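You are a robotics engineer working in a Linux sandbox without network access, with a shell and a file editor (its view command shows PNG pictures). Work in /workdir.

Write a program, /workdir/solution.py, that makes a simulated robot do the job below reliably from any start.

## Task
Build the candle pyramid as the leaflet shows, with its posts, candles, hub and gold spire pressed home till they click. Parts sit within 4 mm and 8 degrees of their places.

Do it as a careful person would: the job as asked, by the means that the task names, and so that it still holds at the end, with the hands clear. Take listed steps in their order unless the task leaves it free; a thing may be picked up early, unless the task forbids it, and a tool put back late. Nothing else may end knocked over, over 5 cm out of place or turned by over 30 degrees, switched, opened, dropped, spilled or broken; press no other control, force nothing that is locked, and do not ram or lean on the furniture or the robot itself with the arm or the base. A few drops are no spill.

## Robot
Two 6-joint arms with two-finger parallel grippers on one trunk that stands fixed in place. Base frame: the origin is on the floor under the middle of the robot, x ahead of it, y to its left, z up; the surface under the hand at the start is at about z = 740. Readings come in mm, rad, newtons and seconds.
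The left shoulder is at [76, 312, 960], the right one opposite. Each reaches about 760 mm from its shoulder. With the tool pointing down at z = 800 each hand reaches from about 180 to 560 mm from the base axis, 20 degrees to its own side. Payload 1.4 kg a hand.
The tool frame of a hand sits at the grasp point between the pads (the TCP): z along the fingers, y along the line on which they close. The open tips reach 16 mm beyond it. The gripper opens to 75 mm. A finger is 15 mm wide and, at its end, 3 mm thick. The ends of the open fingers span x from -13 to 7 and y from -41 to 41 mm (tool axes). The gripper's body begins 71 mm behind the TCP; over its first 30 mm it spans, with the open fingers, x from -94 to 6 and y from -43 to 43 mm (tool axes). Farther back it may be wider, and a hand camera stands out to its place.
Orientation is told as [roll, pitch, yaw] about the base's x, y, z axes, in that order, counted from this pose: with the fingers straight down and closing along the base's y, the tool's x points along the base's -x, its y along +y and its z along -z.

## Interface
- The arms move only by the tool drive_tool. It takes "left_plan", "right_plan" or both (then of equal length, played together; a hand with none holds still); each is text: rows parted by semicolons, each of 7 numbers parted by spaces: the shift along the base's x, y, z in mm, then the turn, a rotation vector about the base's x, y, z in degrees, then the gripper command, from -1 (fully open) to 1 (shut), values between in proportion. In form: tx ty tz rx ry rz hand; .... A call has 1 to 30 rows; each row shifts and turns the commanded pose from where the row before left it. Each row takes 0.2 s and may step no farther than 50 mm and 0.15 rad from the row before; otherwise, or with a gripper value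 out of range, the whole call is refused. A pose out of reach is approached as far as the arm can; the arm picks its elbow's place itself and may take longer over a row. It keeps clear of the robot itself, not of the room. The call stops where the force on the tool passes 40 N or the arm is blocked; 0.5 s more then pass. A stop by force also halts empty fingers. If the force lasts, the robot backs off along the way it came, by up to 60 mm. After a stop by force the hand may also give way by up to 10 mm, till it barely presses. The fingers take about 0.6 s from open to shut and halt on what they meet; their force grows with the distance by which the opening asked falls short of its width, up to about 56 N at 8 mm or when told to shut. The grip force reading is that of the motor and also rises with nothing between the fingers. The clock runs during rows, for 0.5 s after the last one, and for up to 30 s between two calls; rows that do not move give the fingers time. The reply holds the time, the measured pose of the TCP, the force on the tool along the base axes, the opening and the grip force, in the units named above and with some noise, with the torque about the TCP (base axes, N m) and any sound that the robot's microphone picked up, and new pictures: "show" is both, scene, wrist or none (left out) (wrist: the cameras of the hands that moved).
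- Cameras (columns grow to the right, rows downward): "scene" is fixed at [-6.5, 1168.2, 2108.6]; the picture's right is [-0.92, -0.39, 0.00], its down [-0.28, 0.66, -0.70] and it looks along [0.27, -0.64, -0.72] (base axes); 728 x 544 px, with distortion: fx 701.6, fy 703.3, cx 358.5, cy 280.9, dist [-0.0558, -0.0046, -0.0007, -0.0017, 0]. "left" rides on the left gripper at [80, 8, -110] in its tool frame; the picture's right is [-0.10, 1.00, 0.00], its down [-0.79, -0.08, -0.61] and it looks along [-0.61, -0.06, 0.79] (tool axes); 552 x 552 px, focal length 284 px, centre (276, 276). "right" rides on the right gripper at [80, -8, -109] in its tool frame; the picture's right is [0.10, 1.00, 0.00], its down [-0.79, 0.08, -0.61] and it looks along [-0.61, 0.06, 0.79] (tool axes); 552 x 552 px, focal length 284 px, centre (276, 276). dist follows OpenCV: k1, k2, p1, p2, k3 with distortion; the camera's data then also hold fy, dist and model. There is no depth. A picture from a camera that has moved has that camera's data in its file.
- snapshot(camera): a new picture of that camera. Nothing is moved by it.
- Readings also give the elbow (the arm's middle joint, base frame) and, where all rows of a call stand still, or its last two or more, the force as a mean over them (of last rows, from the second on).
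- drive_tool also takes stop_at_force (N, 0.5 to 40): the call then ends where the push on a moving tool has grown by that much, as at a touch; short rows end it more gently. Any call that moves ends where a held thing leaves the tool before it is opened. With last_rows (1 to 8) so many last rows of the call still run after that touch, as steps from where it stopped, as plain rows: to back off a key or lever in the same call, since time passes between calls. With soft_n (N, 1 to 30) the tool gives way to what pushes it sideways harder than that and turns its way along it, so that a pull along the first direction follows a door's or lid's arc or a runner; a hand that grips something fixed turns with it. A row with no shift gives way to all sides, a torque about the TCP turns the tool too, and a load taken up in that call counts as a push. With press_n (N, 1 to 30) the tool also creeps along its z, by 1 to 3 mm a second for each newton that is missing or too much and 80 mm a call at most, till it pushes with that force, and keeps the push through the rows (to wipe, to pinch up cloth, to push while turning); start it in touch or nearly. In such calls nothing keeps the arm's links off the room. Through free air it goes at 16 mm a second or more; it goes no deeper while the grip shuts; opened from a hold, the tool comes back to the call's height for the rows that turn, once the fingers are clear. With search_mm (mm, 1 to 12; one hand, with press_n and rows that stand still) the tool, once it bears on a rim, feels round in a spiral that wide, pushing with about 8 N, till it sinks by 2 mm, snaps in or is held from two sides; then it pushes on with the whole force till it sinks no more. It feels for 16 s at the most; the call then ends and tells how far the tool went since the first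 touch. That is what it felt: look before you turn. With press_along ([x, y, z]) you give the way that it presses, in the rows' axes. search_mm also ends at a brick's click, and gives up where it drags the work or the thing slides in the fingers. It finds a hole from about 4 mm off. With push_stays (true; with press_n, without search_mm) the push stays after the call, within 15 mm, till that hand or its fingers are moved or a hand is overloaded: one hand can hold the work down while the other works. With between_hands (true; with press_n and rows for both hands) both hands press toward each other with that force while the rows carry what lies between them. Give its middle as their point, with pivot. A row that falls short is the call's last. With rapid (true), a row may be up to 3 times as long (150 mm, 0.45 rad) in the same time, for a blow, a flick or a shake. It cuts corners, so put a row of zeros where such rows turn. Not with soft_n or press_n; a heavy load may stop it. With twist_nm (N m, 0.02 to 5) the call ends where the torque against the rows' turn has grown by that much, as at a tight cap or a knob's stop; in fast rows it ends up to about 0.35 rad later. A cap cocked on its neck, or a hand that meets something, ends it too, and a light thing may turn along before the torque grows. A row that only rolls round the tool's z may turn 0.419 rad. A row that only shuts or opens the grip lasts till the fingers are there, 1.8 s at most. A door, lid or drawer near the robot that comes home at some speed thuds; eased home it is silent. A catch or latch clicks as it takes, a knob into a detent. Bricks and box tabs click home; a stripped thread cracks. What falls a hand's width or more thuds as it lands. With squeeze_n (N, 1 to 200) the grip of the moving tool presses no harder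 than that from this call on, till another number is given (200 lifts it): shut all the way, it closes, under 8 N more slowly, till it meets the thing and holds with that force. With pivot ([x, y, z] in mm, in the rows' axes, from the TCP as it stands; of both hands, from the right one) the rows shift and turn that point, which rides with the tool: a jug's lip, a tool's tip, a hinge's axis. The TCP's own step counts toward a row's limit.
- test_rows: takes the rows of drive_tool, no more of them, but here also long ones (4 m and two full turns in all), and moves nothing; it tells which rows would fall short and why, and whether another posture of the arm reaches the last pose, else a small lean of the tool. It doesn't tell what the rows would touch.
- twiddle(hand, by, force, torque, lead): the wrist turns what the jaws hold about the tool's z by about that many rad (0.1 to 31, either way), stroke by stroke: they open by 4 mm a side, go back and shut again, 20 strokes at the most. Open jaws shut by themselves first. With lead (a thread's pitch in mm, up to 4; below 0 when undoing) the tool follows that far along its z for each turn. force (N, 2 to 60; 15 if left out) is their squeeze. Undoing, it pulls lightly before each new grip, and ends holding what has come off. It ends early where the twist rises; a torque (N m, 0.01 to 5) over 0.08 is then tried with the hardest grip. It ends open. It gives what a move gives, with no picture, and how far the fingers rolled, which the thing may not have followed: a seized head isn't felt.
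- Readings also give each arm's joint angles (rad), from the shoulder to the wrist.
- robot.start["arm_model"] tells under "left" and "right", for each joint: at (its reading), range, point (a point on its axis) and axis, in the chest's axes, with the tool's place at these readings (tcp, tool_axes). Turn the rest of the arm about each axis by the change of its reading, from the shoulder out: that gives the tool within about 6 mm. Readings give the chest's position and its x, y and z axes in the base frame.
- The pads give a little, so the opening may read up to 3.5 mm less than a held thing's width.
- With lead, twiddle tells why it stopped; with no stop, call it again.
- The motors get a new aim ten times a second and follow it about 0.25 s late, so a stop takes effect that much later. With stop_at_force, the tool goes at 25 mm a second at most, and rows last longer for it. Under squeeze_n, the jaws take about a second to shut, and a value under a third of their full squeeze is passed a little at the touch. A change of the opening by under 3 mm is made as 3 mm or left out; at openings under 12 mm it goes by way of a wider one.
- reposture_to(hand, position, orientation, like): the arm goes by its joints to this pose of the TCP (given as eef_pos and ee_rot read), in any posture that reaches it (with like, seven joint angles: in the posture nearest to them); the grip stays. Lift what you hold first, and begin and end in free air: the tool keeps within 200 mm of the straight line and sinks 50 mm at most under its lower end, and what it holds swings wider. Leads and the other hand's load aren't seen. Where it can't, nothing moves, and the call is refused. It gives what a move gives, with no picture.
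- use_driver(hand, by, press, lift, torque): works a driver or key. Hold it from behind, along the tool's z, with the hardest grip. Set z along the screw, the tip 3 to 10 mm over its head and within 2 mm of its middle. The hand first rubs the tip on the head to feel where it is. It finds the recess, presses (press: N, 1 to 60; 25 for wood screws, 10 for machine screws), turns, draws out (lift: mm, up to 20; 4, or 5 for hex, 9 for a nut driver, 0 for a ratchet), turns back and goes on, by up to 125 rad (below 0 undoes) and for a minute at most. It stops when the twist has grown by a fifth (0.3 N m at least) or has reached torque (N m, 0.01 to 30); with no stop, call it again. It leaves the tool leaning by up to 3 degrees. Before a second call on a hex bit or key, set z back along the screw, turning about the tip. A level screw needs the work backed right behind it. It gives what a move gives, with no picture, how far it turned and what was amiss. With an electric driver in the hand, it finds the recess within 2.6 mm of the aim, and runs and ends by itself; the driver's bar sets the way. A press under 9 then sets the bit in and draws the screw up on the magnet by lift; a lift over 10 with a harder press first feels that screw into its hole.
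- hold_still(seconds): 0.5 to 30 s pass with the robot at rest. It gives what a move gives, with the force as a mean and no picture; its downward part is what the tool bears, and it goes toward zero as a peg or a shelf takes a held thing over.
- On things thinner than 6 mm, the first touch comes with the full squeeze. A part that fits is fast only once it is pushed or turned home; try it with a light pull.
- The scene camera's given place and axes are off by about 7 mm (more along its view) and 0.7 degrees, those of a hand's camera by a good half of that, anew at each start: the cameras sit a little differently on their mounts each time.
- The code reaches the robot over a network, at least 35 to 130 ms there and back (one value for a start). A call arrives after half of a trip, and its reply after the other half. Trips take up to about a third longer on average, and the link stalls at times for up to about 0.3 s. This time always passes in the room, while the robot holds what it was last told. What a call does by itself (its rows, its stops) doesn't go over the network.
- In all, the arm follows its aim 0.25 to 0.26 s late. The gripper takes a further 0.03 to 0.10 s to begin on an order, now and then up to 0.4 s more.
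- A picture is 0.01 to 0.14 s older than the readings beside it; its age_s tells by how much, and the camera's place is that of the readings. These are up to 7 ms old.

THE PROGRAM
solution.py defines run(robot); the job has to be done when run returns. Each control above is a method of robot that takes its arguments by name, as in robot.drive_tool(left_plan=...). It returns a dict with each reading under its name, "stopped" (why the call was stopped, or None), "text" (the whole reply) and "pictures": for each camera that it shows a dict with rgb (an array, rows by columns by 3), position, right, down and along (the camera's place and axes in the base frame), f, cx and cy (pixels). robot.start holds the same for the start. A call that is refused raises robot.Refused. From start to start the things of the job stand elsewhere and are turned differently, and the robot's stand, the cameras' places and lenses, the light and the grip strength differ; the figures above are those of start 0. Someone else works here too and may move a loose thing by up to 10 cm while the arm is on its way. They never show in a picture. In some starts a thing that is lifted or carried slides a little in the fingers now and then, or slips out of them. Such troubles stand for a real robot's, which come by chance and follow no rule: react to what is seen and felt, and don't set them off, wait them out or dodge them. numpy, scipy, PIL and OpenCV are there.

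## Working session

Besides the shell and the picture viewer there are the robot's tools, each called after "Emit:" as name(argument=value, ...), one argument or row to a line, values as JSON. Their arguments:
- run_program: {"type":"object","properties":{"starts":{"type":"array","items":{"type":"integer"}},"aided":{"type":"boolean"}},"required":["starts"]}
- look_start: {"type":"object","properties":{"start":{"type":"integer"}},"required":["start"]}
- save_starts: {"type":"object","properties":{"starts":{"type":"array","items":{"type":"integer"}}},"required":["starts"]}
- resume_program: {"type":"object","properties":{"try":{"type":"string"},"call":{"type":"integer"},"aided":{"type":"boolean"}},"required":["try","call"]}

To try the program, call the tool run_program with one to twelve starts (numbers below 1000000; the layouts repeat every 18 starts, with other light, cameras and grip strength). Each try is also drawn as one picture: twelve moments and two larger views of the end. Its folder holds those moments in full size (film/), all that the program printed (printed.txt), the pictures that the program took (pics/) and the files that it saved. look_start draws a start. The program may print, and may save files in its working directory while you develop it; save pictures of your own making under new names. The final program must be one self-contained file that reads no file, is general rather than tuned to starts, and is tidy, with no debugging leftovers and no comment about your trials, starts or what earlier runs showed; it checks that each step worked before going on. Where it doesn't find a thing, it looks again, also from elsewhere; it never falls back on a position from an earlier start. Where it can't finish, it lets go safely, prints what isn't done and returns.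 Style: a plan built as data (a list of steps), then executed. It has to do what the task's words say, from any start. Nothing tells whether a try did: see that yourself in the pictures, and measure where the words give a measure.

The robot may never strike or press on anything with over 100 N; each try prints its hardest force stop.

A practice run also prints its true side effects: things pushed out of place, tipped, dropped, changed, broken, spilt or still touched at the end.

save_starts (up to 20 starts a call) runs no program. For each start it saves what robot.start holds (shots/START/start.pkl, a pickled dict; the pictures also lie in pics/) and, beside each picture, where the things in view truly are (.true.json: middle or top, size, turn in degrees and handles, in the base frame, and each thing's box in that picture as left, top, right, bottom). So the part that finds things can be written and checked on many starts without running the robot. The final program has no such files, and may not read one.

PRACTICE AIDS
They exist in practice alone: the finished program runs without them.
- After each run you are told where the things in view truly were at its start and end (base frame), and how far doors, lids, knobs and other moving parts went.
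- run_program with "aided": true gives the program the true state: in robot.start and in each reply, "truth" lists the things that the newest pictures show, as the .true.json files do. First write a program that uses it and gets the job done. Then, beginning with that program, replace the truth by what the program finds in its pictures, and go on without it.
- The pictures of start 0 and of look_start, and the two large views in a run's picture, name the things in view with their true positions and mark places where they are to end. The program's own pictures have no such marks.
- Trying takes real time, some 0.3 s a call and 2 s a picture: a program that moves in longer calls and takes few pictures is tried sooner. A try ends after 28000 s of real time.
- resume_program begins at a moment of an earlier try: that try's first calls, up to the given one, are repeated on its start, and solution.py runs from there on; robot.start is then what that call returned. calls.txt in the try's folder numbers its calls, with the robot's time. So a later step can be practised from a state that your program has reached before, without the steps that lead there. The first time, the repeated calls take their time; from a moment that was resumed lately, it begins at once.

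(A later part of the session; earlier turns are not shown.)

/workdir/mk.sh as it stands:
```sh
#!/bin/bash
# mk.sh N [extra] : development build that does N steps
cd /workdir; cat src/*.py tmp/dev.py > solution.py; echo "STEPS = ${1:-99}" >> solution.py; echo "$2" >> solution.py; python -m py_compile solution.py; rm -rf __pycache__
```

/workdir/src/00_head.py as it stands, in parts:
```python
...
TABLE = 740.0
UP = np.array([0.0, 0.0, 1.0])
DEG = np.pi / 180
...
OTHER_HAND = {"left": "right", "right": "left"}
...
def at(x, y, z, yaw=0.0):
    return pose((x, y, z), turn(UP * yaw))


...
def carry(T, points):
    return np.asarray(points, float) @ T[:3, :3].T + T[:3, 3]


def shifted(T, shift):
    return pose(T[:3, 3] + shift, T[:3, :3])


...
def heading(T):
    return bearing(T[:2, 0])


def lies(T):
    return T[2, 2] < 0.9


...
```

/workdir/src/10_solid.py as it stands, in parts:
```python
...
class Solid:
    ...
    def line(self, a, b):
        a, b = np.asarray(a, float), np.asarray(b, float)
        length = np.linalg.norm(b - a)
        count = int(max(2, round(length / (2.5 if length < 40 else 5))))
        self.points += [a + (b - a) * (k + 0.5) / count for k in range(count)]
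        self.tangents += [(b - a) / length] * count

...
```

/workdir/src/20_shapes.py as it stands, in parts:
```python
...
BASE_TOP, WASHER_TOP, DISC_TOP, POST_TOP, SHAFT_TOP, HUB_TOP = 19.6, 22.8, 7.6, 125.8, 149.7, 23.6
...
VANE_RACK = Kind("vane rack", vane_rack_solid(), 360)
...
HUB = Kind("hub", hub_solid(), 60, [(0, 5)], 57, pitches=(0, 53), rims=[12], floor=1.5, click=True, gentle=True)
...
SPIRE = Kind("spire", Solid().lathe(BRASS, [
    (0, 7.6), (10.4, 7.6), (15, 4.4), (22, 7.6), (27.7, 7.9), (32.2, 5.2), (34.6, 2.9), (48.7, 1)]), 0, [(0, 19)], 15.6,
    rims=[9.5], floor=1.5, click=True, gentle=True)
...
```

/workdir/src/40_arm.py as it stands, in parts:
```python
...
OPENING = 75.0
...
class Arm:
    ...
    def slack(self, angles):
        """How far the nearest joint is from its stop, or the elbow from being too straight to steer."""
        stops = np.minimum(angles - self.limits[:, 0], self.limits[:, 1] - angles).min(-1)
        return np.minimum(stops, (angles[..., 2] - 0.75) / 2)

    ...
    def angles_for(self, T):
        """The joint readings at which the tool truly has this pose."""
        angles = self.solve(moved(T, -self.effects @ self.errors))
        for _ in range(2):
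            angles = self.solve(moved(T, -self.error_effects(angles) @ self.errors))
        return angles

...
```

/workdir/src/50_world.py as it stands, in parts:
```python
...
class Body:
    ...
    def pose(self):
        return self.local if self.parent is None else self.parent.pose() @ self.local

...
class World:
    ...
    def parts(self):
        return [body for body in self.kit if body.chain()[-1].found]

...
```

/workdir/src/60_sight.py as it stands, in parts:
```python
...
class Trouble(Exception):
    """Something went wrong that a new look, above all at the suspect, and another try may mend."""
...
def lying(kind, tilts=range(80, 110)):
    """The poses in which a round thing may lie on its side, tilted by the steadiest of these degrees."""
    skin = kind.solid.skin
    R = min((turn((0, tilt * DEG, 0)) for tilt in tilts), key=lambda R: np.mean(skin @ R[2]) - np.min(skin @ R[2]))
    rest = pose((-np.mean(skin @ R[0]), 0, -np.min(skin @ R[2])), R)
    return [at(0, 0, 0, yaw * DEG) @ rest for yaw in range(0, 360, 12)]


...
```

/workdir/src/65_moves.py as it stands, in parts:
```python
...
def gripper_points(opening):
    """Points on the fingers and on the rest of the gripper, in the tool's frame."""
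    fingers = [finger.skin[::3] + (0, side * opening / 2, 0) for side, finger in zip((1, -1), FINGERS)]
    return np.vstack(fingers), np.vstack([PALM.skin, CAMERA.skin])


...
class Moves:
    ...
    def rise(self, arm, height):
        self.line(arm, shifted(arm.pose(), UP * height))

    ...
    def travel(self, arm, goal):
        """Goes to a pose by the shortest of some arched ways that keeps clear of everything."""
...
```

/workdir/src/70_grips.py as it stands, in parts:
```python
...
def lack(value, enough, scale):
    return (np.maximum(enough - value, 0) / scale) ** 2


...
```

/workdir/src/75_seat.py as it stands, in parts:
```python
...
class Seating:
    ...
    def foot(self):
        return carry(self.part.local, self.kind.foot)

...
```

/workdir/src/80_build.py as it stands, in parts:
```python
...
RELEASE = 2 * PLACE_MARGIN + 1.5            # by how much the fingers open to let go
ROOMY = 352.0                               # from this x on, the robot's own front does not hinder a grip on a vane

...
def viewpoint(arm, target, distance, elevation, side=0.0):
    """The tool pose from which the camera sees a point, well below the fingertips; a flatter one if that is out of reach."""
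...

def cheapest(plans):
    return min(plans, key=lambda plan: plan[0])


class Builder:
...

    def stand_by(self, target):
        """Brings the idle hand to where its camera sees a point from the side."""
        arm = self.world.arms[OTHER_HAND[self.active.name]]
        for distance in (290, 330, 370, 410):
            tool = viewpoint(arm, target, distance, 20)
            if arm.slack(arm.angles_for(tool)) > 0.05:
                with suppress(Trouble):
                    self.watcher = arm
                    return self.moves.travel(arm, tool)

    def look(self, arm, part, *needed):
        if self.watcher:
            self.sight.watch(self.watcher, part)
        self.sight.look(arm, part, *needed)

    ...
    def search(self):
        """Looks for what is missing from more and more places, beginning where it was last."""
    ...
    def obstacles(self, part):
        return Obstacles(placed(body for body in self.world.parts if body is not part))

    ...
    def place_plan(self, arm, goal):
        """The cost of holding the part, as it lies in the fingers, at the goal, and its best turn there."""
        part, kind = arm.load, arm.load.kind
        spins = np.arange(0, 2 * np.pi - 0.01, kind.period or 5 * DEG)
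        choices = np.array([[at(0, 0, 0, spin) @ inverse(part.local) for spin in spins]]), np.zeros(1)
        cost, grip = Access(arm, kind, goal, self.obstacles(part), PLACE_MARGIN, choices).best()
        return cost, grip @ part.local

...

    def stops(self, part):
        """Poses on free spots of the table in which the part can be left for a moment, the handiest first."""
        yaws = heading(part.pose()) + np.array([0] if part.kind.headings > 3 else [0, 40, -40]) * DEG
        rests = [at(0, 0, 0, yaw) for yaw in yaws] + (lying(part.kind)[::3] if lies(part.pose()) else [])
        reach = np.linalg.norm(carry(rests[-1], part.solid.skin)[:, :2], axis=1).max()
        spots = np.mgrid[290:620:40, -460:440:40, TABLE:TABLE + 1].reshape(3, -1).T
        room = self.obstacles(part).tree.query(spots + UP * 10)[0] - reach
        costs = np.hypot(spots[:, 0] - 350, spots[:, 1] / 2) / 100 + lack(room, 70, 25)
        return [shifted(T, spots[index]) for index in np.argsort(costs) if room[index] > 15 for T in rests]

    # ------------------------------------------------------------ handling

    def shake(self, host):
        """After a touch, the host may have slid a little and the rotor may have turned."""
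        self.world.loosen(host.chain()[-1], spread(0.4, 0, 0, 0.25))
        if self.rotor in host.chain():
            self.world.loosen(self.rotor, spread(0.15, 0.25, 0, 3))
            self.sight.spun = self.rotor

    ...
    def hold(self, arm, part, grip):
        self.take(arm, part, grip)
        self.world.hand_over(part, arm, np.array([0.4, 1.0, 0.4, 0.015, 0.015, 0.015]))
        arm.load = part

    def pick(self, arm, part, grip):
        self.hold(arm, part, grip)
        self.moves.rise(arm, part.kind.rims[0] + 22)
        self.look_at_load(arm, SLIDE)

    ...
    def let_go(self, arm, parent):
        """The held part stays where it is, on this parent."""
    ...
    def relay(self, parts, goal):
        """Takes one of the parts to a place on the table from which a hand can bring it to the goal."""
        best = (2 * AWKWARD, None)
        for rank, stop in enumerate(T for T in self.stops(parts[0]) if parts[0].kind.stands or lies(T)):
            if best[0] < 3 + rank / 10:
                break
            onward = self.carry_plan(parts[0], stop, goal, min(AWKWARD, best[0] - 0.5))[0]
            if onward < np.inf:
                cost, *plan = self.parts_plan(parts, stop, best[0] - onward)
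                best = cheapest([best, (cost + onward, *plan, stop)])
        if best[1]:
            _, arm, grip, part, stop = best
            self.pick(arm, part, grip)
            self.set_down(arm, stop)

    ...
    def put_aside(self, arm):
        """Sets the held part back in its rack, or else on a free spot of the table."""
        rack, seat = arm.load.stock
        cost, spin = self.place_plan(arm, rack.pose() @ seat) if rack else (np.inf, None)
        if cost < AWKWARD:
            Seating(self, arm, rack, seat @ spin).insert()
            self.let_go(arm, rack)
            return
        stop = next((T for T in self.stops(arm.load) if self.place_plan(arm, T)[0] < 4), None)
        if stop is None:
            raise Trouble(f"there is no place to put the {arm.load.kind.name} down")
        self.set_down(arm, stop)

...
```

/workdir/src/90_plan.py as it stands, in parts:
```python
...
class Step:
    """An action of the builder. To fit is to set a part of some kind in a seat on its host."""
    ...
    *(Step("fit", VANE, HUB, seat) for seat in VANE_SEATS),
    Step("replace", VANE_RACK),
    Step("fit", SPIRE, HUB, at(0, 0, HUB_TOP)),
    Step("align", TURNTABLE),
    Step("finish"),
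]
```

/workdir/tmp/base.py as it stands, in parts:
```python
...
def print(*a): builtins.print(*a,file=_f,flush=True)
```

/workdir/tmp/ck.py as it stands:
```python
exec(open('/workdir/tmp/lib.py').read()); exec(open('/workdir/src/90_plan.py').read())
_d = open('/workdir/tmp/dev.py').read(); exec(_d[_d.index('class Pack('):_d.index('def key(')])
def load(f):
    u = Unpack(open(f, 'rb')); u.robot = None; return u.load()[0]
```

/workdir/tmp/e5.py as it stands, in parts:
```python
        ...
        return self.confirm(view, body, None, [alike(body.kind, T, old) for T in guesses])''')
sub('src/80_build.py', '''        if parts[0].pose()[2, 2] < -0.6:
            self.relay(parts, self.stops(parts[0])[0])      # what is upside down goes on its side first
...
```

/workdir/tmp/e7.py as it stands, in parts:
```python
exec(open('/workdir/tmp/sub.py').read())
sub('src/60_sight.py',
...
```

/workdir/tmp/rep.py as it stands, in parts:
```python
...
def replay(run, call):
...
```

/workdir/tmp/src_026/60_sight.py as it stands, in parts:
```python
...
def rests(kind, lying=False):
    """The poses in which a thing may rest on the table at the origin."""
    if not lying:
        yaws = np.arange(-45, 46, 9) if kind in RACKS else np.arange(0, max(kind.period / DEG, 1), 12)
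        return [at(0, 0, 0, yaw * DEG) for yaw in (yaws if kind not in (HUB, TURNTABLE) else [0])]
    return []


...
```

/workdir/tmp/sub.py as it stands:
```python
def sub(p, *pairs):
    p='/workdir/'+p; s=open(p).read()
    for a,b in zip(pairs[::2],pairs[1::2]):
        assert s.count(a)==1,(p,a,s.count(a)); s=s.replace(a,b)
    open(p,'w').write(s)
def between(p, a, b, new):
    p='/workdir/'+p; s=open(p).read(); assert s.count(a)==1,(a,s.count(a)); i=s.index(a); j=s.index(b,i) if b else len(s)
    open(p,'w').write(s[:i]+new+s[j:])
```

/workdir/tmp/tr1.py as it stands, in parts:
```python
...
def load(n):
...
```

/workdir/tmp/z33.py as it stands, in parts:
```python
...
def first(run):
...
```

```bash
cd /workdir && ls runs | tail -15; grep -n "would meet" -r runs/*/out.txt | cut -c1-260 | head -20; cat tmp/z31.py; cat tmp/rep.py; cat tmp/lg.sh
```

```text
035_start415
035_start416
035_start417
036_start424
036_start425
036_start426
036_start427
036_start428
036_start429
036_start430
036_start431
036_start432
036_start433
036_start434
036_start435
runs/017_start5/out.txt:521:397  669 1592      !! right hand out of reach, approached as far as the arm can: row 1 (row 1: the arm would meet the robot's body; short by 4.0 mm and 0.017 rad)
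runs/017_start5/out.txt:532:402  676 1605      !! right hand out of reach, approached as far as the arm can: row 3 (row 3: the arm would meet the robot's body; short by 7.0 mm and 0.0 rad)
runs/017_start5/out.txt:543:407  683 1616      !! right hand out of reach, approached as far as the arm can: row 3 (row 3: the arm would meet the robot's body; short by 6.0 mm and 0.0 rad)
runs/017_start5/out.txt:554:412  690 1629      !! right hand out of reach, approached as far as the arm can: row 3 (row 3: the arm would meet the robot's body; short by 7.0 mm and 0.0 rad)
runs/020_start3/out.txt:32:402  708  120   !! left hand out of reach, approached as far as the arm can: row 4 (row 4: the arm would meet the other arm; short by 16.0 mm and 0.052 rad)
runs/020_start3/out.txt:36:405  711  129   !! left hand out of reach, approached as far as the arm can: row 2 (row 2: the arm would meet the other arm; short by 6.0 mm and 0.052 rad)
runs/021_start3/out.txt:2: 20    0   52  right hand would fall short: row 2 (row 2: the arm would meet the robot's body; short by 36.0 mm and 0.0 rad; no clear posture reaches the last pose from here; it does with the tool turned by [0.0, 0.262, 0.0] rad about
runs/036_start424/out.txt:695:443  809 1301     !! right hand out of reach, approached as far as the arm can: row 11 (row 11: the arm would meet the other arm; short by 20.0 mm and 0.035 rad)
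exec(open('/workdir/tmp/rep.py').read())
b,w,arm,v=replay('036_start424',408)
part=arm.load; base=w.all(BASE)[0]; goal=base.pose()@PLAN[13].seat
print(b.place_plan(arm,goal)[0])
kind=part.kind
spins = np.arange(0, 2 * np.pi - 0.01, kind.period or 5 * DEG)
choices = np.array([[at(0, 0, 0, spin) @ inverse(part.local) for spin in spins]]), np.zeros(1)
for T in [goal]+b.stops(part)[:4]:
    A=Access(arm,kind,T,b.obstacles(part),PLACE_MARGIN,choices); print(T[:3,3],A.cost)
    for i in range(3):
        tool=T@A.grips[0,i]; f,bd=carry(tool,A.fingers),carry(tool,A.body)
        print('   ',np.round([A.obstacles.clearance(np.vstack([f + UP * lift for lift in (0, 8, 20)]), 8), A.own.clearance(bd)+4, A.obstacles.clearance(bd), arm.slack(arm.solve(tool))],2), np.round(arm.solve(tool),2))
print(arm.limits)
# rebuilds a world and a view from a run's picture dump: replay(run, call)
exec(open('/workdir/tmp/ck.py').read())
_cache = {}
def replay(run, call):
    d = f'/workdir/runs/{run}'
    if run not in _cache: _cache[run] = sorted(glob.glob(d + '/ck_*.pkl'), key=os.path.getmtime)[0]
    b = load(_cache[run]); w = b.world
    rgb, name, cam, tool, gap, parts, _ = pickle.load(open(f'{d}/p{call:04d}.pkl', 'rb'))
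    arm = w.arms[name]; arm.read = tool; arm.errors[:] = 0; arm.angles = arm.solve(tool); arm.effects = arm.error_effects(arm.angles)
    arm.camera.local = inverse(tool) @ cam; arm.gap = gap
    for s, f in zip((1, -1), arm.fingers): f.local = at(0, s * gap / 2, 0)
    w.covariance[:] = 0; w.covariance[arm.states.start:arm.states.start + 6, arm.states.start:arm.states.start + 6] = np.diag(DRIFT ** 2)
    left = list(w.kit)
    for body in left: body.found = False; body.parent = None
    for n, T, q, held in parts:
        body = next(x for x in left if x.kind.name == n); left.remove(body)
        w.put(body, arm if held else None, T, spread(0.4, 1) if held else spread(0.3, 0.2))
        if held: arm.load = body
    v = View(dict(rgb=rgb, f=283.8, cx=276, cy=276, position=cam[:3, 3], right=cam[:3, 0], down=cam[:3, 1], along=cam[:3, 2])); v.arm = arm
    w.arrange(v); v.balance()
    return b, w, arm, v
def looks(run, pattern):
    return [int(l.split()[0]) for l in open(f'/workdir/runs/{run}/out.txt') if all(p in l for p in pattern.split(','))]
#!/bin/bash
# lg.sh run from to : the log between two call numbers
awk -v a=$2 -v b=$3 '$1+0>=a && $1+0<=b {$2="";$3=""; print}' /workdir/runs/$1/out.txt | sed -e 's/  */ /g' -e 's/\[ /[/g' -e 's/np.float64//' | cut -c1-${4:-150}
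```

```bash
cd /workdir && cat src/40_arm.py; cat tmp/mock.py; cat tmp/sub.py
```

```text
# ---------------------------------------------------------------- arms

JOINTS = [0, 1, 3, 4, 5, 6]
UPRIGHT = np.array([0, 0, 90, 0, 90, 0]) * DEG
STIFFNESS = np.array([80, 80, 80, 14, 10, 10]) * 1e3            # N mm per rad
FRICTION = np.array([3.7, 9.5, 13, 12.5, 7, 6.5]) * 1e-3        # by how much a joint stays behind its command
SCATTER = np.array([2.5, 3.7, 5.3, 5.3, 3, 2.6]) * 1e-3         # and how much that differs from move to move
SHOULDER = np.eye(6)[1]
SHIFT_AND_TURN = np.repeat([1.0, 2.5e-3, 0.0], [3, 3, 6])
OPENING = 75.0
DRIFT = np.repeat([0.8, 0.2 * DEG], 3)
ARM_ERRORS = np.concatenate([DRIFT, [0.012] * 6, [0.06] * 3, [7] * 3, [0.01] * 3, [0.002] * 6])


class Arm:
    """An arm's kinematics and readings, and how far its tool truly lies from where it is read.

    That error is a sum of: a drift, joint offsets, turns of the tool about the wrist's axes,
    a shift and a turn in the base frame, and the play in each joint.
    """

    def __init__(self, name, start):
        model, chest = start["arm_model"][name], np.array(start["chest position"])
        self.name = name
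        self.zero, self.limits = np.array(model["at"])[JOINTS], np.array(model["range"])[JOINTS]
        self.pivots, self.axes = np.array(model["point"])[JOINTS] + chest, unit(np.array(model["axis"])[JOINTS])
        u, _, vt = np.linalg.svd(np.array(model["tool_axes"]).T)
        self.zero_tool = pose(model["tcp"] + chest, u @ vt)
        tool, jacobian, (foot, shoulder, elbow, wrist, swivel, roll) = self.forward(UPRIGHT)
        self.signs = np.sign(jacobian[3:].sum(0))
        self.foot, self.shoulder = foot[:2], complex(shoulder[0] - foot[0], shoulder[2])
        self.upper, self.fore = complex(*(elbow - shoulder)[::2]), complex(*(wrist - elbow)[::2])
        self.link = swivel[0] - wrist[0]
        self.hand = carry(inverse(tool), (swivel[0], roll[1], roll[2]))
        self.errors, self.states = np.zeros(len(ARM_ERRORS)), None
        self.play, self.friction = np.zeros(6), FRICTION
        self.doubt = np.diag(np.r_[np.zeros(6), [1.2e-3] * 6] ** 2)
        self.opening, self.load = OPENING, None
        self.read = self.angles = None
        self.take(start)
        self.halt()
        self.bound_for, self.failed = self.read, []     # the goal of the last long move, and such goals that led to trouble

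    def forward(self, angles):
        """The tool's pose, its Jacobian and the joints' places."""
        T, pivots, axes = np.eye(4), [], []
        for pivot, axis, angle in zip(self.pivots, self.axes, angles - self.zero):
            pivots.append(carry(T, pivot))
            axes.append(T[:3, :3] @ axis)
            R = turn(axis * angle)
            T = T @ pose(pivot - R @ pivot, R)
        T = T @ self.zero_tool
        return T, np.vstack([np.cross(axes, T[:3, 3] - pivots).T, np.transpose(axes)]), pivots

    def solve(self, T):
        """Joint angles for one or many tool poses; the elbow is straight where they are too far."""
        x, z = T[..., :3, 0], T[..., :3, 2]
        centre = T[..., :3, 3] + T[..., :3, :3] @ self.hand
        out = centre[..., 0] - self.foot[0] + 1j * (centre[..., 1] - self.foot[1])
        along, side = ((v[..., 0] + 1j * v[..., 1]) / out * abs(out) for v in (z, x))
        link = along.real + 1j * z[..., 2]
        link = link / np.maximum(abs(link), 1e-9)
        reach = abs(out) + 1j * centre[..., 2] - self.link * link - self.shoulder
        a, b = abs(self.upper), abs(self.fore)
        bend = np.arccos(np.clip((abs(reach) ** 2 - a * a - b * b) / (2 * a * b), -1, 1))
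        upper = np.angle(reach) - np.angle(a + b * np.exp(-1j * bend))
        shoulder = np.angle(self.upper) - upper
        elbow = np.angle(self.fore) - (upper - bend) - shoulder
        swivel = np.arcsin(np.clip(along.imag, -1, 1))
        level = (side.real + 1j * x[..., 2]) / link
        roll = np.arctan2(side.imag * np.cos(swivel) - level.real * np.sin(swivel), -level.imag)
        wrist = wrap(-np.angle(link) - shoulder - elbow)
        return UPRIGHT + self.signs * np.stack([np.angle(out), shoulder, elbow, wrist, swivel, roll], -1)

    def slack(self, angles):
        """How far the nearest joint is from its stop, or the elbow from being too straight to steer."""
        stops = np.minimum(angles - self.limits[:, 0], self.limits[:, 1] - angles).min(-1)
        return np.minimum(stops, (angles[..., 2] - 0.75) / 2)

    def trail(self, angles):
        """Reading less command after each joint has gone down, and up. The shoulder rubs more, the more it bears."""
        levers = self.forward(angles)[1][2]
        sag = 0.004 * SHOULDER - levers / STIFFNESS * (self.load.kind.weight if self.load else 0)
        friction = self.friction + SHOULDER * 2.3e-5 * (abs(levers) - 340)
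        return np.array([sag + friction, sag - friction])

    def halt(self):
        """The robot has set its command to about where the arm is."""
        self.command = self.angles
        self.doubt += np.diag((6 * SHIFT_AND_TURN) ** 2)

    def learn(self, run):
        """Corrects the command as it is believed to be, and the friction, by where a free move has ended."""
        went = abs(run) > 0.004
        H = np.hstack([np.linalg.inv(self.forward(self.angles)[1]), -np.diag(np.sign(run))])
        miss = (self.angles - self.command - np.choose(run > 0, self.trail(self.angles)))[went]
        self.doubt += np.diag((0.18 * SHIFT_AND_TURN) ** 2)
        variance = H[went] @ self.doubt @ H[went].T + np.diag((SCATTER * (1 + 0.5 * (abs(run).max() > 0.3)))[went] ** 2)
        surprise = max(1, miss @ np.linalg.solve(variance, miss) / 20)
        gain = self.doubt @ H[went].T @ np.linalg.inv(variance * surprise)
        change = gain @ miss
        self.doubt -= gain @ H[went] @ self.doubt
        self.command, self.friction = self.command + H[:, :6] @ change[:6], self.friction + change[6:]

    def take(self, reply):
        """Notes the readings, and returns how far the joints have moved."""
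        roll, pitch, yaw = reply[self.name + "_ee_rot"]
        self.read = tool_at(reply[self.name + "_eef_pos"], pitch, yaw, roll)
        self.gap = reply[self.name + "_finger_gap"]
        self.force = np.array(reply.get(self.name + "_mean force", reply[self.name + "_ft_force"]))
        angles = self.solve(self.read)
        change = angles - (angles if self.angles is None else self.angles)
        self.angles, self.play = angles, np.clip(self.play + change * (abs(change) > 0.002) / 0.005, -1, 1)
        self.effects = self.error_effects(angles)
        return np.linalg.norm(change)

    def error_effects(self, angles):
        jacobian = self.forward(angles)[1]
        turns = np.vstack([np.zeros((3, 3)), jacobian[3:, 3:]])
        return np.hstack([np.eye(6), jacobian, turns, np.eye(6), jacobian * self.play])

    def pose(self):
        return moved(self.read, self.effects @ self.errors)

    def twist(self, size):
        H = np.zeros((6, size))
        H[:, self.states] = adjoint(pose(self.pose()[:3, 3])) @ self.effects
        return H

    def angles_for(self, T):
        """The joint readings at which the tool truly has this pose."""
        angles = self.solve(moved(T, -self.effects @ self.errors))
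        for _ in range(2):
            angles = self.solve(moved(T, -self.error_effects(angles) @ self.errors))
        return angles

    def pose_at(self, angles):
        return moved(self.forward(angles)[0], self.error_effects(angles) @ self.errors)
# smoke test of the whole plan with perfect sight and no contact: mock.py start
import sys, json, pickle, os
os.makedirs('/tmp/mock', exist_ok=True); os.chdir('/tmp/mock')
exec(compile(open('/workdir/solution.py').read(), 'solution.py', 'exec'))
from scipy.spatial.transform import Rotation as Rot
k = int(sys.argv[1]); st = pickle.load(open(f'/workdir/shots/{k}/start.pkl', 'rb'))
things = [t for t in json.load(open(f'/workdir/shots/{k}/pics/000_scene.true.json'))['things']]
tr = lambda n: [t for t in things if t['name'] == n]
class Fake:
    Refused = type('Refused', (Exception,), {})
    def __init__(s):
        s.start = st; s.t = 0; s.arms = {n: Arm(n, st) for n in HANDS}; s.cmd = {n: a.forward(a.command)[0] for n, a in s.arms.items()}; s.r = dict(st)
    def drive_tool(s, **kw):
        n = 'left' if 'left_plan' in kw else 'right'; rows = np.array([[float(x) for x in r.split()] for r in kw[n + '_plan'].split(';')]); assert len(rows) <= 30
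        for r in rows:
            assert np.linalg.norm(r[:3]) <= 50 and np.linalg.norm(r[3:6]) * DEG <= .15 and abs(r[6]) <= 1, r
            s.cmd[n] = moved(s.cmd[n], np.r_[r[:3], r[3:6] * DEG]); a = s.arms[n]; q = a.solve(s.cmd[n]); a.load = B.world.arms[n].load; tr_ = a.trail(q); a.angles = np.clip(a.angles, q + tr_[1], q + tr_[0])
        T = a.forward(a.angles)[0]; s.t += .2 * len(rows) + .5; gap = (1 - r[6]) / 2 * 75
        if gap < 1: gap = min(B.world.kit, key=lambda b: np.linalg.norm(carry(b.pose(), b.solid.skin) - T[:3, 3], axis=1).min() + 99 * (not b.kind.width)).kind.width if not B.world.arms[n].load else B.world.arms[n].load.kind.width
        s.r.update({'time': s.t, n + '_eef_pos': T[:3, 3], n + '_ee_rot': Rot.from_matrix(T[:3, :3] @ np.diag([-1., 1, -1])).as_euler('xyz'), n + '_finger_gap': gap, 'text': '', 'stopped': None})
        return dict(s.r)
def place(w):
    def put(kind, x, y, yaw=0, i=0): w.put(w.all(kind)[i], None, at(x, y, TABLE, yaw * DEG), np.zeros(6))
    t = tr('pyramid base')[0]; put(BASE, *t['centre'][:2], t['yaw'] + 90)
    t = tr('turntable')[0]; put(TURNTABLE, *t['centre'][:2], t['yaw'] + 90)
    for i, c in enumerate(([t['centre'] for t in tr('little fir')] + [(330, 300), (300, 230)])[:2]): put(FIR, *c[:2], 0, i)
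    put(TOADSTOOL, *([t['centre'] for t in tr('little toadstool')] + [(400, 150)])[0][:2])
    t = tr('crown plate')[0]; put(CROWN, *t['centre'][:2], t['yaw'] + 90)
    c = np.mean([t['centre'] for t in tr('turned post') + tr('red candle')], 0); put(POST_RACK, *c[:2], tr('turned post')[0]['yaw'] + 90)
    c = np.mean([t['centre'] for t in tr('fan vane')], 0); y = tr('fan vane')[0]['yaw']; put(VANE_RACK, *(c[:2] - 36 * np.array([np.cos(y * DEG), np.sin(y * DEG)])), y)
    put(HUB, 540, -450); put(SPIRE, 620, -420)
def fake_look(self, arm, *needed): note('look', arm.name); self.spun = None; self.quality = {b: (.8, 100) for b in self.world.parts}
Sight.look = Sight.watch = fake_look; Sight.calibrate = lambda s, a: None
def fake_push(self, arm, force, point): self.world.clicks += force > 10
Moves.push = fake_push; Moves.coax = lambda s, arm, p, d: s.line(arm, shifted(arm.pose(), -UP * min(d, 1.5)), free=False)
_init = Builder.__init__
def init(self, robot):
    global B; _init(self, robot); B = self; place(self.world)
Builder.__init__ = init; checkpoint = lambda b, i: None
run(Fake()); print(k, 'calls', ST['calls'], 'time', ST['time'], 'real', time.time() - T0)
def sub(p, *pairs):
    p='/workdir/'+p; s=open(p).read()
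    for a,b in zip(pairs[::2],pairs[1::2]):
        assert s.count(a)==1,(p,a,s.count(a)); s=s.replace(a,b)
    open(p,'w').write(s)
def between(p, a, b, new):
    p='/workdir/'+p; s=open(p).read(); assert s.count(a)==1,(a,s.count(a)); i=s.index(a); j=s.index(b,i) if b else len(s)
    open(p,'w').write(s[:i]+new+s[j:])
```

```bash
cd /workdir && tmp/lg.sh 036_start424 436 450 200; python3 - <<'E'
import re,glob,pickle,numpy as np
src=open('/workdir/tmp/ck.py').read()
print(src)
E
```

```text
436 WATCH right crown 0.53/90 base 0.74/76 OFF [-0.29 0.9 32.03] tilt 3.9 hand [35.12 0.19 -13.1 ]
437 look right crown 0.70/127 base 0.81/60 OFF [-0.21 -0.13 31.61] tilt 3.9 hand [35.39 0.27 -12.64]
438 line <526.7 -119.5 923.2 p42 h-25> err [0.37 1.02 1.68] F [1. 0.8 0.9] OFF [0.51 0.58 24.52] tilt 3.8
438 sink 13.20
439 line <527.1 -118.4 919.3 p42 h-25> err [0.16 0.22 5.2 ] F [0.2 0.8 0.3] OFF [0.79 0.73 24.17] tilt 3.7
440 line <527.0 -118.3 919.0 p42 h-25> err [0.29 0.31 5.4 ] F [-0.4 0.3 0. ] OFF [0.9 0.89 24.07] tilt 3.7
441 confirm crown plate right 14 False
441 mend crown plate ((0.40659477827529167), 101) <496.2 -102.7 909.5 p3 h-26>
441 WATCH right crown 0.41/101 base 0.75/74 OFF [0.77 0.83 23.84] tilt 3.7 hand [35.46 0.26 -12.57]
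442 look right crown 0.67/127 base 0.78/69 OFF [0.51 0.71 23.57] tilt 3.6 hand [35.48 0.27 -12.41]
442 enter 11.20 3
443 !! right hand out of reach, approached as far as the arm can: row 11 (row 11: the arm would meet the other arm; short by 20.0 mm and 0.035 rad)
443 TROUBLE the right arm stopped short
443 GAVE UP
exec(open('/workdir/tmp/lib.py').read()); exec(open('/workdir/src/90_plan.py').read())
_d = open('/workdir/tmp/dev.py').read(); exec(_d[_d.index('class Pack('):_d.index('def key(')])
def load(f):
    u = Unpack(open(f, 'rb')); u.robot = None; return u.load()[0]
```

```bash
cd /workdir && cat > tmp/z40.py <<'E'
exec(open('/workdir/tmp/rep.py').read())
cloud=np.vstack(gripper_points(75))
for run in sorted(glob.glob('runs/036_*')):
    r=os.path.basename(run); L=[l for l in open(run+'/out.txt')]
    out={}
    for l in L:
        if 'WATCH' in l:
            c=int(l.split()[0])
            try:
                a=pickle.load(open(f'{run}/p{c:04d}.pkl','rb')); b=pickle.load(open(f'{run}/p{c+1:04d}.pkl','rb'))
            except Exception: continue
            d=cKDTree(carry(a[3],cloud)).query(carry(b[3],cloud))[0].min()
            k=l.split()[5]
            out[k]=min(out.get(k,999),d)
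    print(r,{k:round(v) for k,v in out.items()})
E
python3 tmp/z40.py
```

```text
036_start424 {'crown': 2}
036_start425 {'crown': 29, 'hub': 22, 'vane': 48}
036_start426 {'crown': 31, 'hub': 44, 'vane': 41, 'spire': 59}
036_start427 {'crown': 12, 'hub': 50, 'vane': 48, 'spire': 15}
036_start428 {'crown': 1, 'hub': 59, 'vane': 50, 'spire': 61}
036_start429 {'crown': 10, 'hub': 43, 'vane': 43, 'spire': 49}
036_start430 {'crown': 2, 'hub': 56, 'vane': 48, 'spire': 57}
036_start431 {'crown': 30, 'hub': 65, 'vane': 53, 'spire': 32}
036_start432 {'crown': 34, 'hub': 55, 'vane': 56, 'spire': 62}
036_start433 {'crown': 21, 'hub': 49, 'vane': 43, 'spire': 19}
036_start434 {'crown': 30, 'hub': 56, 'vane': 50, 'spire': 62}
036_start435 {'crown': 16, 'hub': 53, 'vane': 53, 'spire': 53}
```

```bash
cd /workdir && cat > tmp/z41.py <<'E'
exec(open('/workdir/tmp/rep.py').read())
cloud=np.vstack(gripper_points(75))
for run in sorted(glob.glob('runs/036_*')):
    r=os.path.basename(run); L=[l for l in open(run+'/out.txt')]
    out={}
    for l in L:
        if 'WATCH' in l:
            c=int(l.split()[0])
            try:
                a=pickle.load(open(f'{run}/p{c:04d}.pkl','rb')); b=pickle.load(open(f'{run}/p{c+1:04d}.pkl','rb'))
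            except Exception: continue
            act=np.vstack(gripper_points(b[4]))
            d,i=cKDTree(carry(a[3],cloud)).query(carry(b[3],act)); j=d.argmin()
            k=l.split()[5]
            held=[T for n,T,q,h in b[5] if h]
            if not held: continue
            if d[j]<out.get(k,(999,))[0]: out[k]=(round(d[j]),a[1],cloud[i[j]].round(),act[j].round(), round(np.linalg.norm(a[2][:3,3]-held[0][:3,3])), a[3][:3,3].round(), b[3][:3,3].round())
    for k,v in out.items():
        if v[0]<45: print(r,k,*v)
E
python3 tmp/z41.py
```

```text
036_start424 crown 2 left [ -3. -40.  15.] [  87.   -4. -142.] 278 [ 392.  -12. 1005.] [ 521. -117.  951.]
036_start425 crown 29 left [-12. -40.   7.] [  80.   24. -131.] 282 [ 386.   36. 1005.] [522. -34. 956.]
036_start425 hub 22 left [-12. -40.   7.] [  66.   24. -115.] 281 [ 388.   38. 1014.] [498. -37. 968.]
036_start426 crown 31 left [-94. -62. -60.] [ -26.   31. -248.] 297 [ 405.   15. 1005.] [526. -60. 914.]
036_start427 crown 13 left [ -3. -40.  15.] [  80.   24. -142.] 289 [ 389.   10. 1008.] [518. -71. 934.]
036_start427 spire 15 left [-94. -62. -60.] [ -23.   27. -213.] 287 [ 392.   10. 1043.] [491. -70. 983.]
036_start428 crown 1 right [-86.  61. -68.] [ -62.  -31. -254.] 292 [ 340. -117. 1012.] [475. -56. 920.]
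036_start429 crown 11 left [-16. -41.   3.] [  90.   24. -142.] 278 [ 396.  -15. 1008.] [534. -93. 959.]
036_start429 hub 43 left [-12. -40.   7.] [ 66.  24. -98.] 283 [ 395.  -11. 1020.] [492. -94. 969.]
036_start430 crown 2 left [  5. -38.  12.] [  90.   12. -142.] 291 [ 369.   36. 1002.] [502. -43. 932.]
036_start431 crown 30 left [ -3. -40.  15.] [  98.   24. -124.] 279 [ 362.   19. 1006.] [501. -63. 957.]
036_start431 spire 32 right [-4. 40. 16.] [-10. -39. -88.] 282 [ 338. -125. 1044.] [448. -64. 995.]
036_start432 crown 34 left [-94. -62. -60.] [ -20.   27. -254.] 296 [ 346.   36. 1007.] [471. -46. 917.]
036_start433 crown 22 left [-12. -40.   7.] [  66.   24. -142.] 289 [ 366.   11. 1004.] [485. -68. 934.]
036_start433 spire 19 left [-94. -62. -60.] [ -23.   27. -213.] 290 [ 366.   12. 1040.] [460. -69. 983.]
036_start434 crown 30 left [-94. -62. -60.] [ -26.   31. -254.] 294 [ 393.    8. 1012.] [517. -70. 914.]
036_start435 crown 16 left [ -3. -40.  15.] [  87.   24. -120.] 281 [ 343.   59. 1007.] [471. -16. 957.]
```

```bash
cd /workdir && cat > tmp/z42.py <<'E'
exec(open('/workdir/tmp/rep.py').read())
cloud=np.vstack(gripper_points(75))
for run in sorted(glob.glob('runs/036_*'))+sorted(glob.glob('runs/034_*')):
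    r=os.path.basename(run); L=[l for l in open(run+'/out.txt')]
    b=load(sorted(glob.glob(run + '/ck_*.pkl'), key=os.path.getmtime)[1]); w=b.world
    out={}
    for l in L:
        if 'WATCH' in l:
            c=int(l.split()[0]); k=l.split()[5]
            if k in out: continue
            try:
                a=pickle.load(open(f'{run}/p{c:04d}.pkl','rb')); p=pickle.load(open(f'{run}/p{c+1:04d}.pkl','rb'))
            except Exception: continue
            held=[(n,T) for n,T,q,h in p[5] if h]
            if not held: continue
            kind={x.kind.name:x.kind for x in w.kit}[held[0][0]]
            act=np.vstack(gripper_points(p[4])); drop=kind.rims[0]+24
            tree=cKDTree(np.vstack([carry(shifted(p[3],-UP*h),act) for h in (0,drop/2,drop)]))
            arm=w.arms[a[1]]; target=held[0][1][:3,3]-UP*24
            row=[]
            for side in (0,12):
              for d in (290,330,370,410):
                tool=viewpoint(arm,target,d,20,-side*np.sign(arm.foot[1]))
                s=arm.slack(arm.angles_for(tool))
                row.append('%3d%s'%(tree.query(carry(tool,cloud))[0].min(),' ' if s>0.05 else '!'))
              row.append('|')
            out[k]=1; print(r,'%-6s'%k,'%-5s'%a[1],*row)
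E
python3 tmp/z42.py
```

```text
036_start424 crown  left    4   39   75  112  |   3   40   80  117  |
036_start425 crown  left   27   59   92  128  |  43   78  116  153  |
036_start425 hub    left   15   43   77  110  |  33   64   98  135  |
036_start425 vane   left   72  109  147  186  |  82  119  156  194  |
036_start426 crown  left   32   66  104  141  |  50   84  121  158  |
036_start426 hub    left   52   89  128  166  |  59   96  135  174  |
036_start426 vane   left   62   99  137  175  |  72  109  146  183  |
036_start426 spire  left   75  113  150  188  |  81  116  152  189  |
036_start427 crown  left   15   39   74  112  |  32   68  101  137  |
036_start427 hub    left   46   79  113  150  |  59   97  136  175  |
036_start427 vane   left   72  109  147  186  |  82  119  157  194  |
036_start427 spire  left   23   49   80  111  |  40   72  103  138  |
036_start428 crown  right   1   28   65  103  |  18   52   87  123  |
036_start428 hub    left   69  106  144  183  |  66  101  138  175  |
036_start428 vane   left   73  111  148  187  |  74  110  147  185  |
036_start428 spire  left   79  113  149  186  |  80  113  148  185  |
036_start429 crown  left   14   43   81  120  |  38   68  103  140  |
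036_start429 hub    left   42   72  103  134  |  56   89  123  159  |
036_start429 vane   left   67  105  142  181  |  72  109  146  184  |
036_start429 spire  left   68  105  143  180  |  77  111  146  183  |
036_start430 crown  left    1   14   54   94  |  11   35   70  108  |
036_start430 hub    left   65  102  141  180  |  69  104  141  178  |
036_start430 vane   left   69  107  144  183  |  79  114  151  188  |
036_start430 spire  left   79  115  150  187  |  80  114  149  186  |
036_start431 crown  left   33   62   98  136  |  50   86  123  159  |
036_start431 hub    left   71  105  142  179  |  70  103  140  177  |
036_start431 vane   left   74  112  149  187  |  76  113  150  188  |
036_start431 spire  right  34   64   94  124  |  49   87  125  159  |
036_start432 crown  left   30   67  102  137  |  48   82  120  157  |
036_start432 hub    left   64  101  139  178  |  70  107  144  182  |
036_start432 vane   left   74  112  149  188  |  74  110  148  186  |
036_start432 spire  left   80  118  155  193  |  88  124  160  197  |
036_start433 crown  left   16   48   80  116  |  31   67  105  142  |
036_start433 hub    left   58   93  131  170  |  61   98  136  175  |
036_start433 vane   left   64  101  139  177  |  68  104  142  179  |
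036_start433 spire  left   19   47   78  113  |  36   68  100  135  |
036_start434 crown  left   32   69  106  143  |  51   86  123  161  |
036_start434 hub    left   65  103  141  181  |  71  106  143  180  |
036_start434 vane   left   71  108  147  186  |  81  118  155  193  |
036_start434 spire  left   79  116  154  191  |  82  116  152  189  |
036_start435 crown  left   15   42   76  113  |  31   67  104  140  |
036_start435 hub    left   61   99  137  177  |  69  106  144  181  |
036_start435 vane   left   75  113  151  189  |  74  110  148  185  |
036_start435 spire  left   68  105  143  180  |  79  116  152  190  |
034_start412 crown  left    3   16   55   95  |   9   34   70  108  |
034_start412 hub    left   63  101  140  179  |  68  102  140  177  |
034_start412 vane   left   67  104  143  182  |  76  113  150  188  |
034_start412 spire  left   56   90  124  159  |  67  104  142  179  |
034_start413 crown  left   23   52   89  127  |  43   78  113  150  |
034_start413 hub    left   61   96  134  171  |  54   90  127  165  |
034_start413 vane   left   68  106  144  182  |  72  109  147  184  |
034_start413 spire  left   77  112  147  185  |  78  111  146  184  |
034_start414 crown  left   30   67  103  139  |  48   83  121  158  |
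034_start414 hub    left   66  103  142  181  |  71  108  146  183  |
034_start414 vane   left   78  116  154  192  |  76  113  150  188  |
034_start414 spire  left   12   38   64   96  |  40   71  102  132  |
034_start415 crown  left   19   51   83  120  |  34   70  108  145  |
034_start415 hub    left   59   95  134  172  |  62  100  138  176  |
034_start415 vane   left   67  105  143  181  |  68  105  143  180  |
034_start415 spire  left   19   47   78  108  |  37   70  101  136  |
034_start416 crown  left   25   61   97  132  |  43   77  115  152  |
034_start416 hub    left   55   93  132  171  |  62   97  134  172  |
034_start416 vane   left   61   98  136  175  |  72  109  146  184  |
034_start416 spire  left   73  110  145  182  |  74  108  143  180  |
034_start417 crown  left   16   43   77  115  |  31   68  105  141  |
034_start417 hub    left   62  100  139  178  |  71  108  146  183  |
034_start417 vane   left   74  112  149  188  |  72  109  146  184  |
034_start417 spire  left   61   97  132  167  |  71  109  146  183  |
034_start418 crown  left   25   52   88  127  |  45   82  115  152  |
034_start419 crown  left    3   37   77  116  |  18   50   89  128  |
034_start419 hub    left   67  102  136  173  |  69  106  145  184  |
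034_start419 vane   left   79  116  154  193  |  80  117  155  193  |
034_start419 spire  left   12   39   70  107  |  38   69  100  135  |
034_start420 crown  right   1   26   64  101  |  11   45   82  118  |
034_start420 hub    left   63   97  132  168  |  70  108  146  185  |
034_start420 vane   left   83  120  158  197  |  90  126  163  200  |
034_start420 spire  left   88  125  160  198  |  89  123  158  195  |
034_start421 crown  left   42   72  107  144  |  57   93  131  168  |
034_start422 crown  left   49   84  122  159  |  69  104  142  178  |
034_start422 hub    left   41   72  106  143  |  63   97  131  167  |
034_start422 vane   left   84  122  159  197  |  89  125  163  201  |
034_start422 spire  left   92  126  162  199  |  92  126  161  198  |
034_start423 crown  left   26   58   95  134  |  53   83  118  155  |
034_start423 hub    left   49   80  114  150  |  67  103  140  176  |
034_start423 vane   left   83  120  158  196  |  91  125  163  200  |
034_start423 spire  left   69  104  138  172  |  79  116  153  191  |
```

```bash
cd /workdir && python3 - <<'E'
exec(open('/workdir/tmp/sub.py').read())
sub('src/90_plan.py', '''    Step("replace", VANE_RACK),
    Step("fit", SPIRE, HUB, at(0, 0, HUB_TOP)),
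''', '''    Step("fit", SPIRE, HUB, at(0, 0, HUB_TOP)),
    Step("replace", VANE_RACK),
''')
between('src/80_build.py', '    def stand_by(self, target):', '    def look(self, arm, part, *needed):', '''    def stand_by(self, target):
        """Brings the idle hand to where its camera sees a point from the side, clear of the hand that comes down there."""
        arm, cloud = self.world.arms[OTHER_HAND[self.active.name]], np.vstack(gripper_points(OPENING))
        descent = cKDTree(np.vstack([carry(self.active.pose(), cloud) - UP * way for way in (0, 25, 50)]))
        for distance, side in ((290, 0), (290, 12), (330, 12), (330, 0), (370, 12), (370, 0), (410, 0)):
            tool = viewpoint(arm, target, distance, 20, -side * np.sign(arm.foot[1]))
            if arm.slack(arm.angles_for(tool)) > 0.05 and descent.query(carry(tool, cloud))[0].min() > 38:
                with suppress(Trouble):
                    self.watcher = arm
                    return self.moves.travel(arm, tool)

''')
between('src/80_build.py', '    def stops(self, part):', '    # ------------------------------------------------------------ handling', '''    def stops(self, part, rests):
        """These poses of a part, moved to free spots of the table, the handiest first."""
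        reach = np.linalg.norm(carry(rests[-1], part.solid.skin)[:, :2], axis=1).max()
        spots = np.mgrid[290:620:40, -460:440:40, TABLE:TABLE + 1].reshape(3, -1).T
        room = self.obstacles(part).tree.query(spots + UP * 10)[0] - reach
        costs = np.hypot(spots[:, 0] - 350, spots[:, 1] / 2) / 100 + lack(room, 70, 25)
        return [shifted(T, spots[index]) for index in np.argsort(costs) if room[index] > 15 for T in rests]

''')
sub('src/80_build.py', '''def cheapest(plans):
''', '''def resting(part):
    """The poses in which a part can be left on the table for a moment."""
    yaws = heading(part.pose()) + np.array([0] if part.kind.headings > 3 else [0, 40, -40]) * DEG
    return [at(0, 0, 0, yaw) for yaw in yaws] + (lying(part.kind)[::3] if lies(part.pose()) else [])


def as_held(arm):
    """The pose of a held part that is lowered, just as it is, till it or a fingertip is at the table."""
    T, (fingers, _) = arm.load.pose(), gripper_points(OPENING)
    lowest = min(carry(T, arm.load.solid.skin)[:, 2].min(), carry(arm.pose(), fingers)[:, 2].min() - 2)
    return pose(UP * (T[2, 3] - lowest), T[:3, :3])


def cheapest(plans):
''',
'''        for rank, stop in enumerate(T for T in self.stops(parts[0]) if parts[0].kind.stands or lies(T)):
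''', '''        rests = [T for T in resting(parts[0]) if parts[0].kind.stands or lies(T)]
        for rank, stop in enumerate(self.stops(parts[0], rests) if rests else []):
''',
'''        stop = next((T for T in self.stops(arm.load) if self.place_plan(arm, T)[0] < 4), None)
''', '''        stops = self.stops(arm.load, resting(arm.load))[:150] + self.stops(arm.load, [as_held(arm)])
        stop = next((T for T in stops if self.place_plan(arm, T)[0] < 5), None)
''',
'''        self.hold(arm, part, grip)
        self.moves.rise(arm, part.kind.rims[0] + 22)
''', '''        """Lifts a part. If the arm sags, a vane has jammed in its slot and taken the rack along."""
        parent, height = part.parent, part.kind.rims[0] + 22
        self.hold(arm, part, grip)
        low = arm.pose()
        self.moves.rise(arm, height)
        if parent is self.rack and arm.pose()[2, 3] < low[2, 3] + height - SAG:
            self.moves.line(arm, low, stride=5, free=False)
            self.let_go(arm, parent)
            raise Trouble(f"the {part.kind.name} has jammed in its rack", parent)
''',
'''ROOMY = 352.0 ''', '''SAG = 4.5                                   # by how much the arm at least gives under the weight of the vane rack
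ROOMY = 352.0 ''')
E
python3 - <<'E'
import re,glob,numpy as np
# z error of the first line after a vane's grip, in all logged runs
z=[]
for f in sorted(glob.glob('/workdir/runs/03[3-6]*/out.txt')):
    L=open(f).read().split('\n'); on=False
    for l in L:
        if ' pick ' in l: on='vane' in l; g=False
        if on and ' grip 0.00' in l: g=True
        elif on and g and ' line ' in l:
            e=re.search(r'err \[(.*?)\]',l).group(1).split(); z.append((float(e[2]),f.split('/')[3],l.split()[0])); on=False
z.sort(); print(len(z), z[:8], z[-3:])
E
```

```text
184 [(-9.43, '036_start425', '467'), (-1.94, '033_start406', '613'), (-1.37, '034_start412', '437'), (-1.32, '033_start406', '692'), (-1.17, '034_start412', '565'), (-1.1, '034_start412', '607'), (-1.07, '034_start422', '625'), (-1.07, '036_start426', '699')] [(1.89, '034_start415', '495'), (2.09, '036_start430', '573'), (2.28, '036_start428', '519')]
```

```bash
cd /workdir && ./mk.sh 99 "MAX_TROUBLES=24; MAX_CALLS=1200; FORCE_DROPS=False" && (python3 tmp/mock.py 0 2>&1 | tail -5; grep -c . /tmp/mock/out.txt; grep -n "TROUBLE\|GAVE\|Traceback" /tmp/mock/out.txt | head; grep -A1 "stand_by" /tmp/mock/out.txt | cut -c1-140 | head -12) ; cat > tmp/z43.py <<'E'
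exec(open('/workdir/tmp/rep.py').read())
import time
for run,call in (('036_start424',408),):
    b,w,arm,v=replay(run,call); part=arm.load
    t=time.time(); stops=b.stops(part,resting(part))[:150]+b.stops(part,[as_held(arm)])
    i=next((i for i,T in enumerate(stops) if b.place_plan(arm,T)[0]<5),None)
    print(run,part.kind.name,i,len(stops),None if i is None else stops[i].round(2),time.time()-t)
E
cat tmp/lib.py | head -5; python3 tmp/z43.py; grep -n "no place" runs/036_start431/out.txt | head -3
```

```text
0 calls 399 time 788.7000000000002 real 74.24076533317566
861
208  388   64   stand_by 
209  391   64    travel left <361.6 58.9 1006.3 p52 h-53> [0.04 0.02 0.01] q3 2.08
--
227  422   65   stand_by 
228  424   65    travel left <341.3 38.2 1018.5 p52 h-41> [0.03 0.02 0.02] q3 2.07
--
243  454   66   stand_by 
244  456   66    travel left <351.5 48.8 1046.6 p52 h-39> [0.03 0.02 0.02] q3 1.96
--
266  503   67   stand_by 
267  505   67    travel left <351.5 48.8 1046.6 p52 h-39> [0.03 0.02 0.02] q3 1.96
--
import pickle,sys,time,os,json,glob
for f in sorted(glob.glob('/workdir/src/[0-8]*.py')): exec(compile(open(f).read(),f,'exec'))
np.set_printoptions(linewidth=220,suppress=True,precision=2)
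NAMES={'pyramid base':BASE,'turntable':TURNTABLE,'little fir':FIR,'little toadstool':TOADSTOOL,'crown plate':CROWN,'fan vane':VANE,'turned post':POST,'red candle':CANDLE,'fan hub':HUB}
def shot(k):
036_start424 crown plate 132 176 [[  0.97   0.23   0.   330.  ]
 [ -0.23   0.97   0.   100.  ]
 [ -0.    -0.     1.   741.62]
 [  0.     0.     0.     1.  ]] 1.1491334438323975
1068:787 1348 2463    TROUBLE there is no place to put the spire down
1076:789 1352 2471    TROUBLE there is no place to put the spire down
1082:791 1356 2479    TROUBLE there is no place to put the spire down
```

```bash
cd /workdir && tmp/lg.sh 036_start431 780 788 150; ls runs/036_start431/p078*; sed -i "s/(('036_start424',408),)/(('036_start431',int(sys.argv[1])),)/" tmp/z43.py; c=$(ls runs/036_start431/p07[78]*.pkl | tail -1 | sed 's/.*p0*//;s/.pkl//'); python3 tmp/z43.py $c
```

```text
780 confirm spire left 14 False
780 mend spire ((0.43157871956037647), 31) <465.9 -68.6 953.1 p0 h130>
780 WATCH left spire 0.43/31 base 0.85/40 OFF [0.42 0.22 16.54] tilt 1.0 hand [27.87 0.1 14.01]
781 confirm spire left 14 False
781 mend spire ((0.3727502293791644), 31) <466.1 -68.5 953.0 p1 h130>
781 look left spire 0.37/31 hub 0.82/45 OFF [0.55 0.45 16.45] tilt 1.1 hand [27.79 0.2 13.84]
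782 line <460.1 -59.0 971.0 p84 h-59> err [2.28 -1.83 9.99] F [-0.5 0.9 1.6] OFF [4.39 0.74 15.84] tilt 1.4
784 confirm spire left 14 True <464.3 -67.4 929.8 p5 h130> ((0.6903945527398746), 16)
784 mend spire ((0.6903945527398746), 16) <464.3 -67.4 929.8 p5 h130>
784 WATCH left spire 0.69/16 base 0.86/43 OFF [-2.47 -0.72 -6.75] tilt 6.0 hand [50.54 -0.84 11.5 ]
785 confirm spire left 14 False
785 mend spire ((0.22231058472146822), 18) <464.4 -67.5 929.8 p6 h130>
785 TROUBLE the spire does not show where it should
785 look left spire 0.22/18 hub 0.67/67 OFF [-2.59 -0.54 -6.76] tilt 6.0 hand [50.96 -1. 12.33]
785 recover spire
786 relax F [-0.2 2.3 0.6] OFF [-2.47 0.05 -6.25] tilt 5.9
787 line <460.7 -58.8 1031.9 p86 h-59> err [-1.02 1.37 -1.45] F [0.6 -1. -1.2] OFF [-4.48 0.33 42.24] tilt 6.2
787 search
787 put_aside left
787 TROUBLE there is no place to put the spire down
787 recover None
788 relax F [0.3 -0.2 -0.5] OFF [-4.39 1.38 41.94] tilt 6.3
runs/036_start431/p0780.pkl
runs/036_start431/p0781.pkl
runs/036_start431/p0784.pkl
runs/036_start431/p0785.pklTraceback (most recent call last):
  File "/workdir/tmp/z43.py", line 3, in <module>
    for run,call in (('036_start431',int(sys.argv[1])),):
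                                     ~~~^^^^^^^^^^^^^
ValueError: invalid literal for int() with base 10: 'kl'
```

```bash
cd /workdir && python3 tmp/z43.py 785; python3 tmp/z43.py 781
```

```text
036_start431 spire None 272 None 2.6335179805755615
036_start431 spire None 274 None 2.6681222915649414
```

```bash
cd /workdir && python3 - <<'E'
exec(open('/workdir/tmp/sub.py').read())
sub('src/80_build.py', '''        stops = self.stops(arm.load, resting(arm.load))[:150] + self.stops(arm.load, [as_held(arm)])
''', '''        choices = resting(arm.load), [as_held(arm)], lying(arm.load.kind)[::3]
        stops = [T for rests in choices for T in self.stops(arm.load, rests)[:150]]
''')
sub('tmp/z43.py','stops=b.stops(part,resting(part))[:150]+b.stops(part,[as_held(arm)])','stops=[T for rests in (resting(part),[as_held(arm)],lying(part.kind)[::3]) for T in b.stops(part,rests)[:150]]')
E
python3 tmp/z43.py 785; python3 tmp/z43.py 781; cat src/*.py | awk 'length>130' | wc -l;  ./mk.sh 99 "MAX_TROUBLES=24; MAX_CALLS=1200; FORCE_DROPS=False"
```

```text
036_start431 spire 272 422 [[  0.03   0.     1.   311.32]
 [  0.     1.     0.   100.  ]
 [ -1.     0.     0.03 747.11]
 [  0.     0.     0.     1.  ]] 2.80379056930542
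036_start431 spire 274 424 [[  0.03   0.     1.   311.32]
 [  0.     1.     0.   100.  ]
 [ -1.     0.     0.03 747.11]
 [  0.     0.     0.     1.  ]] 2.7275454998016357
0
```

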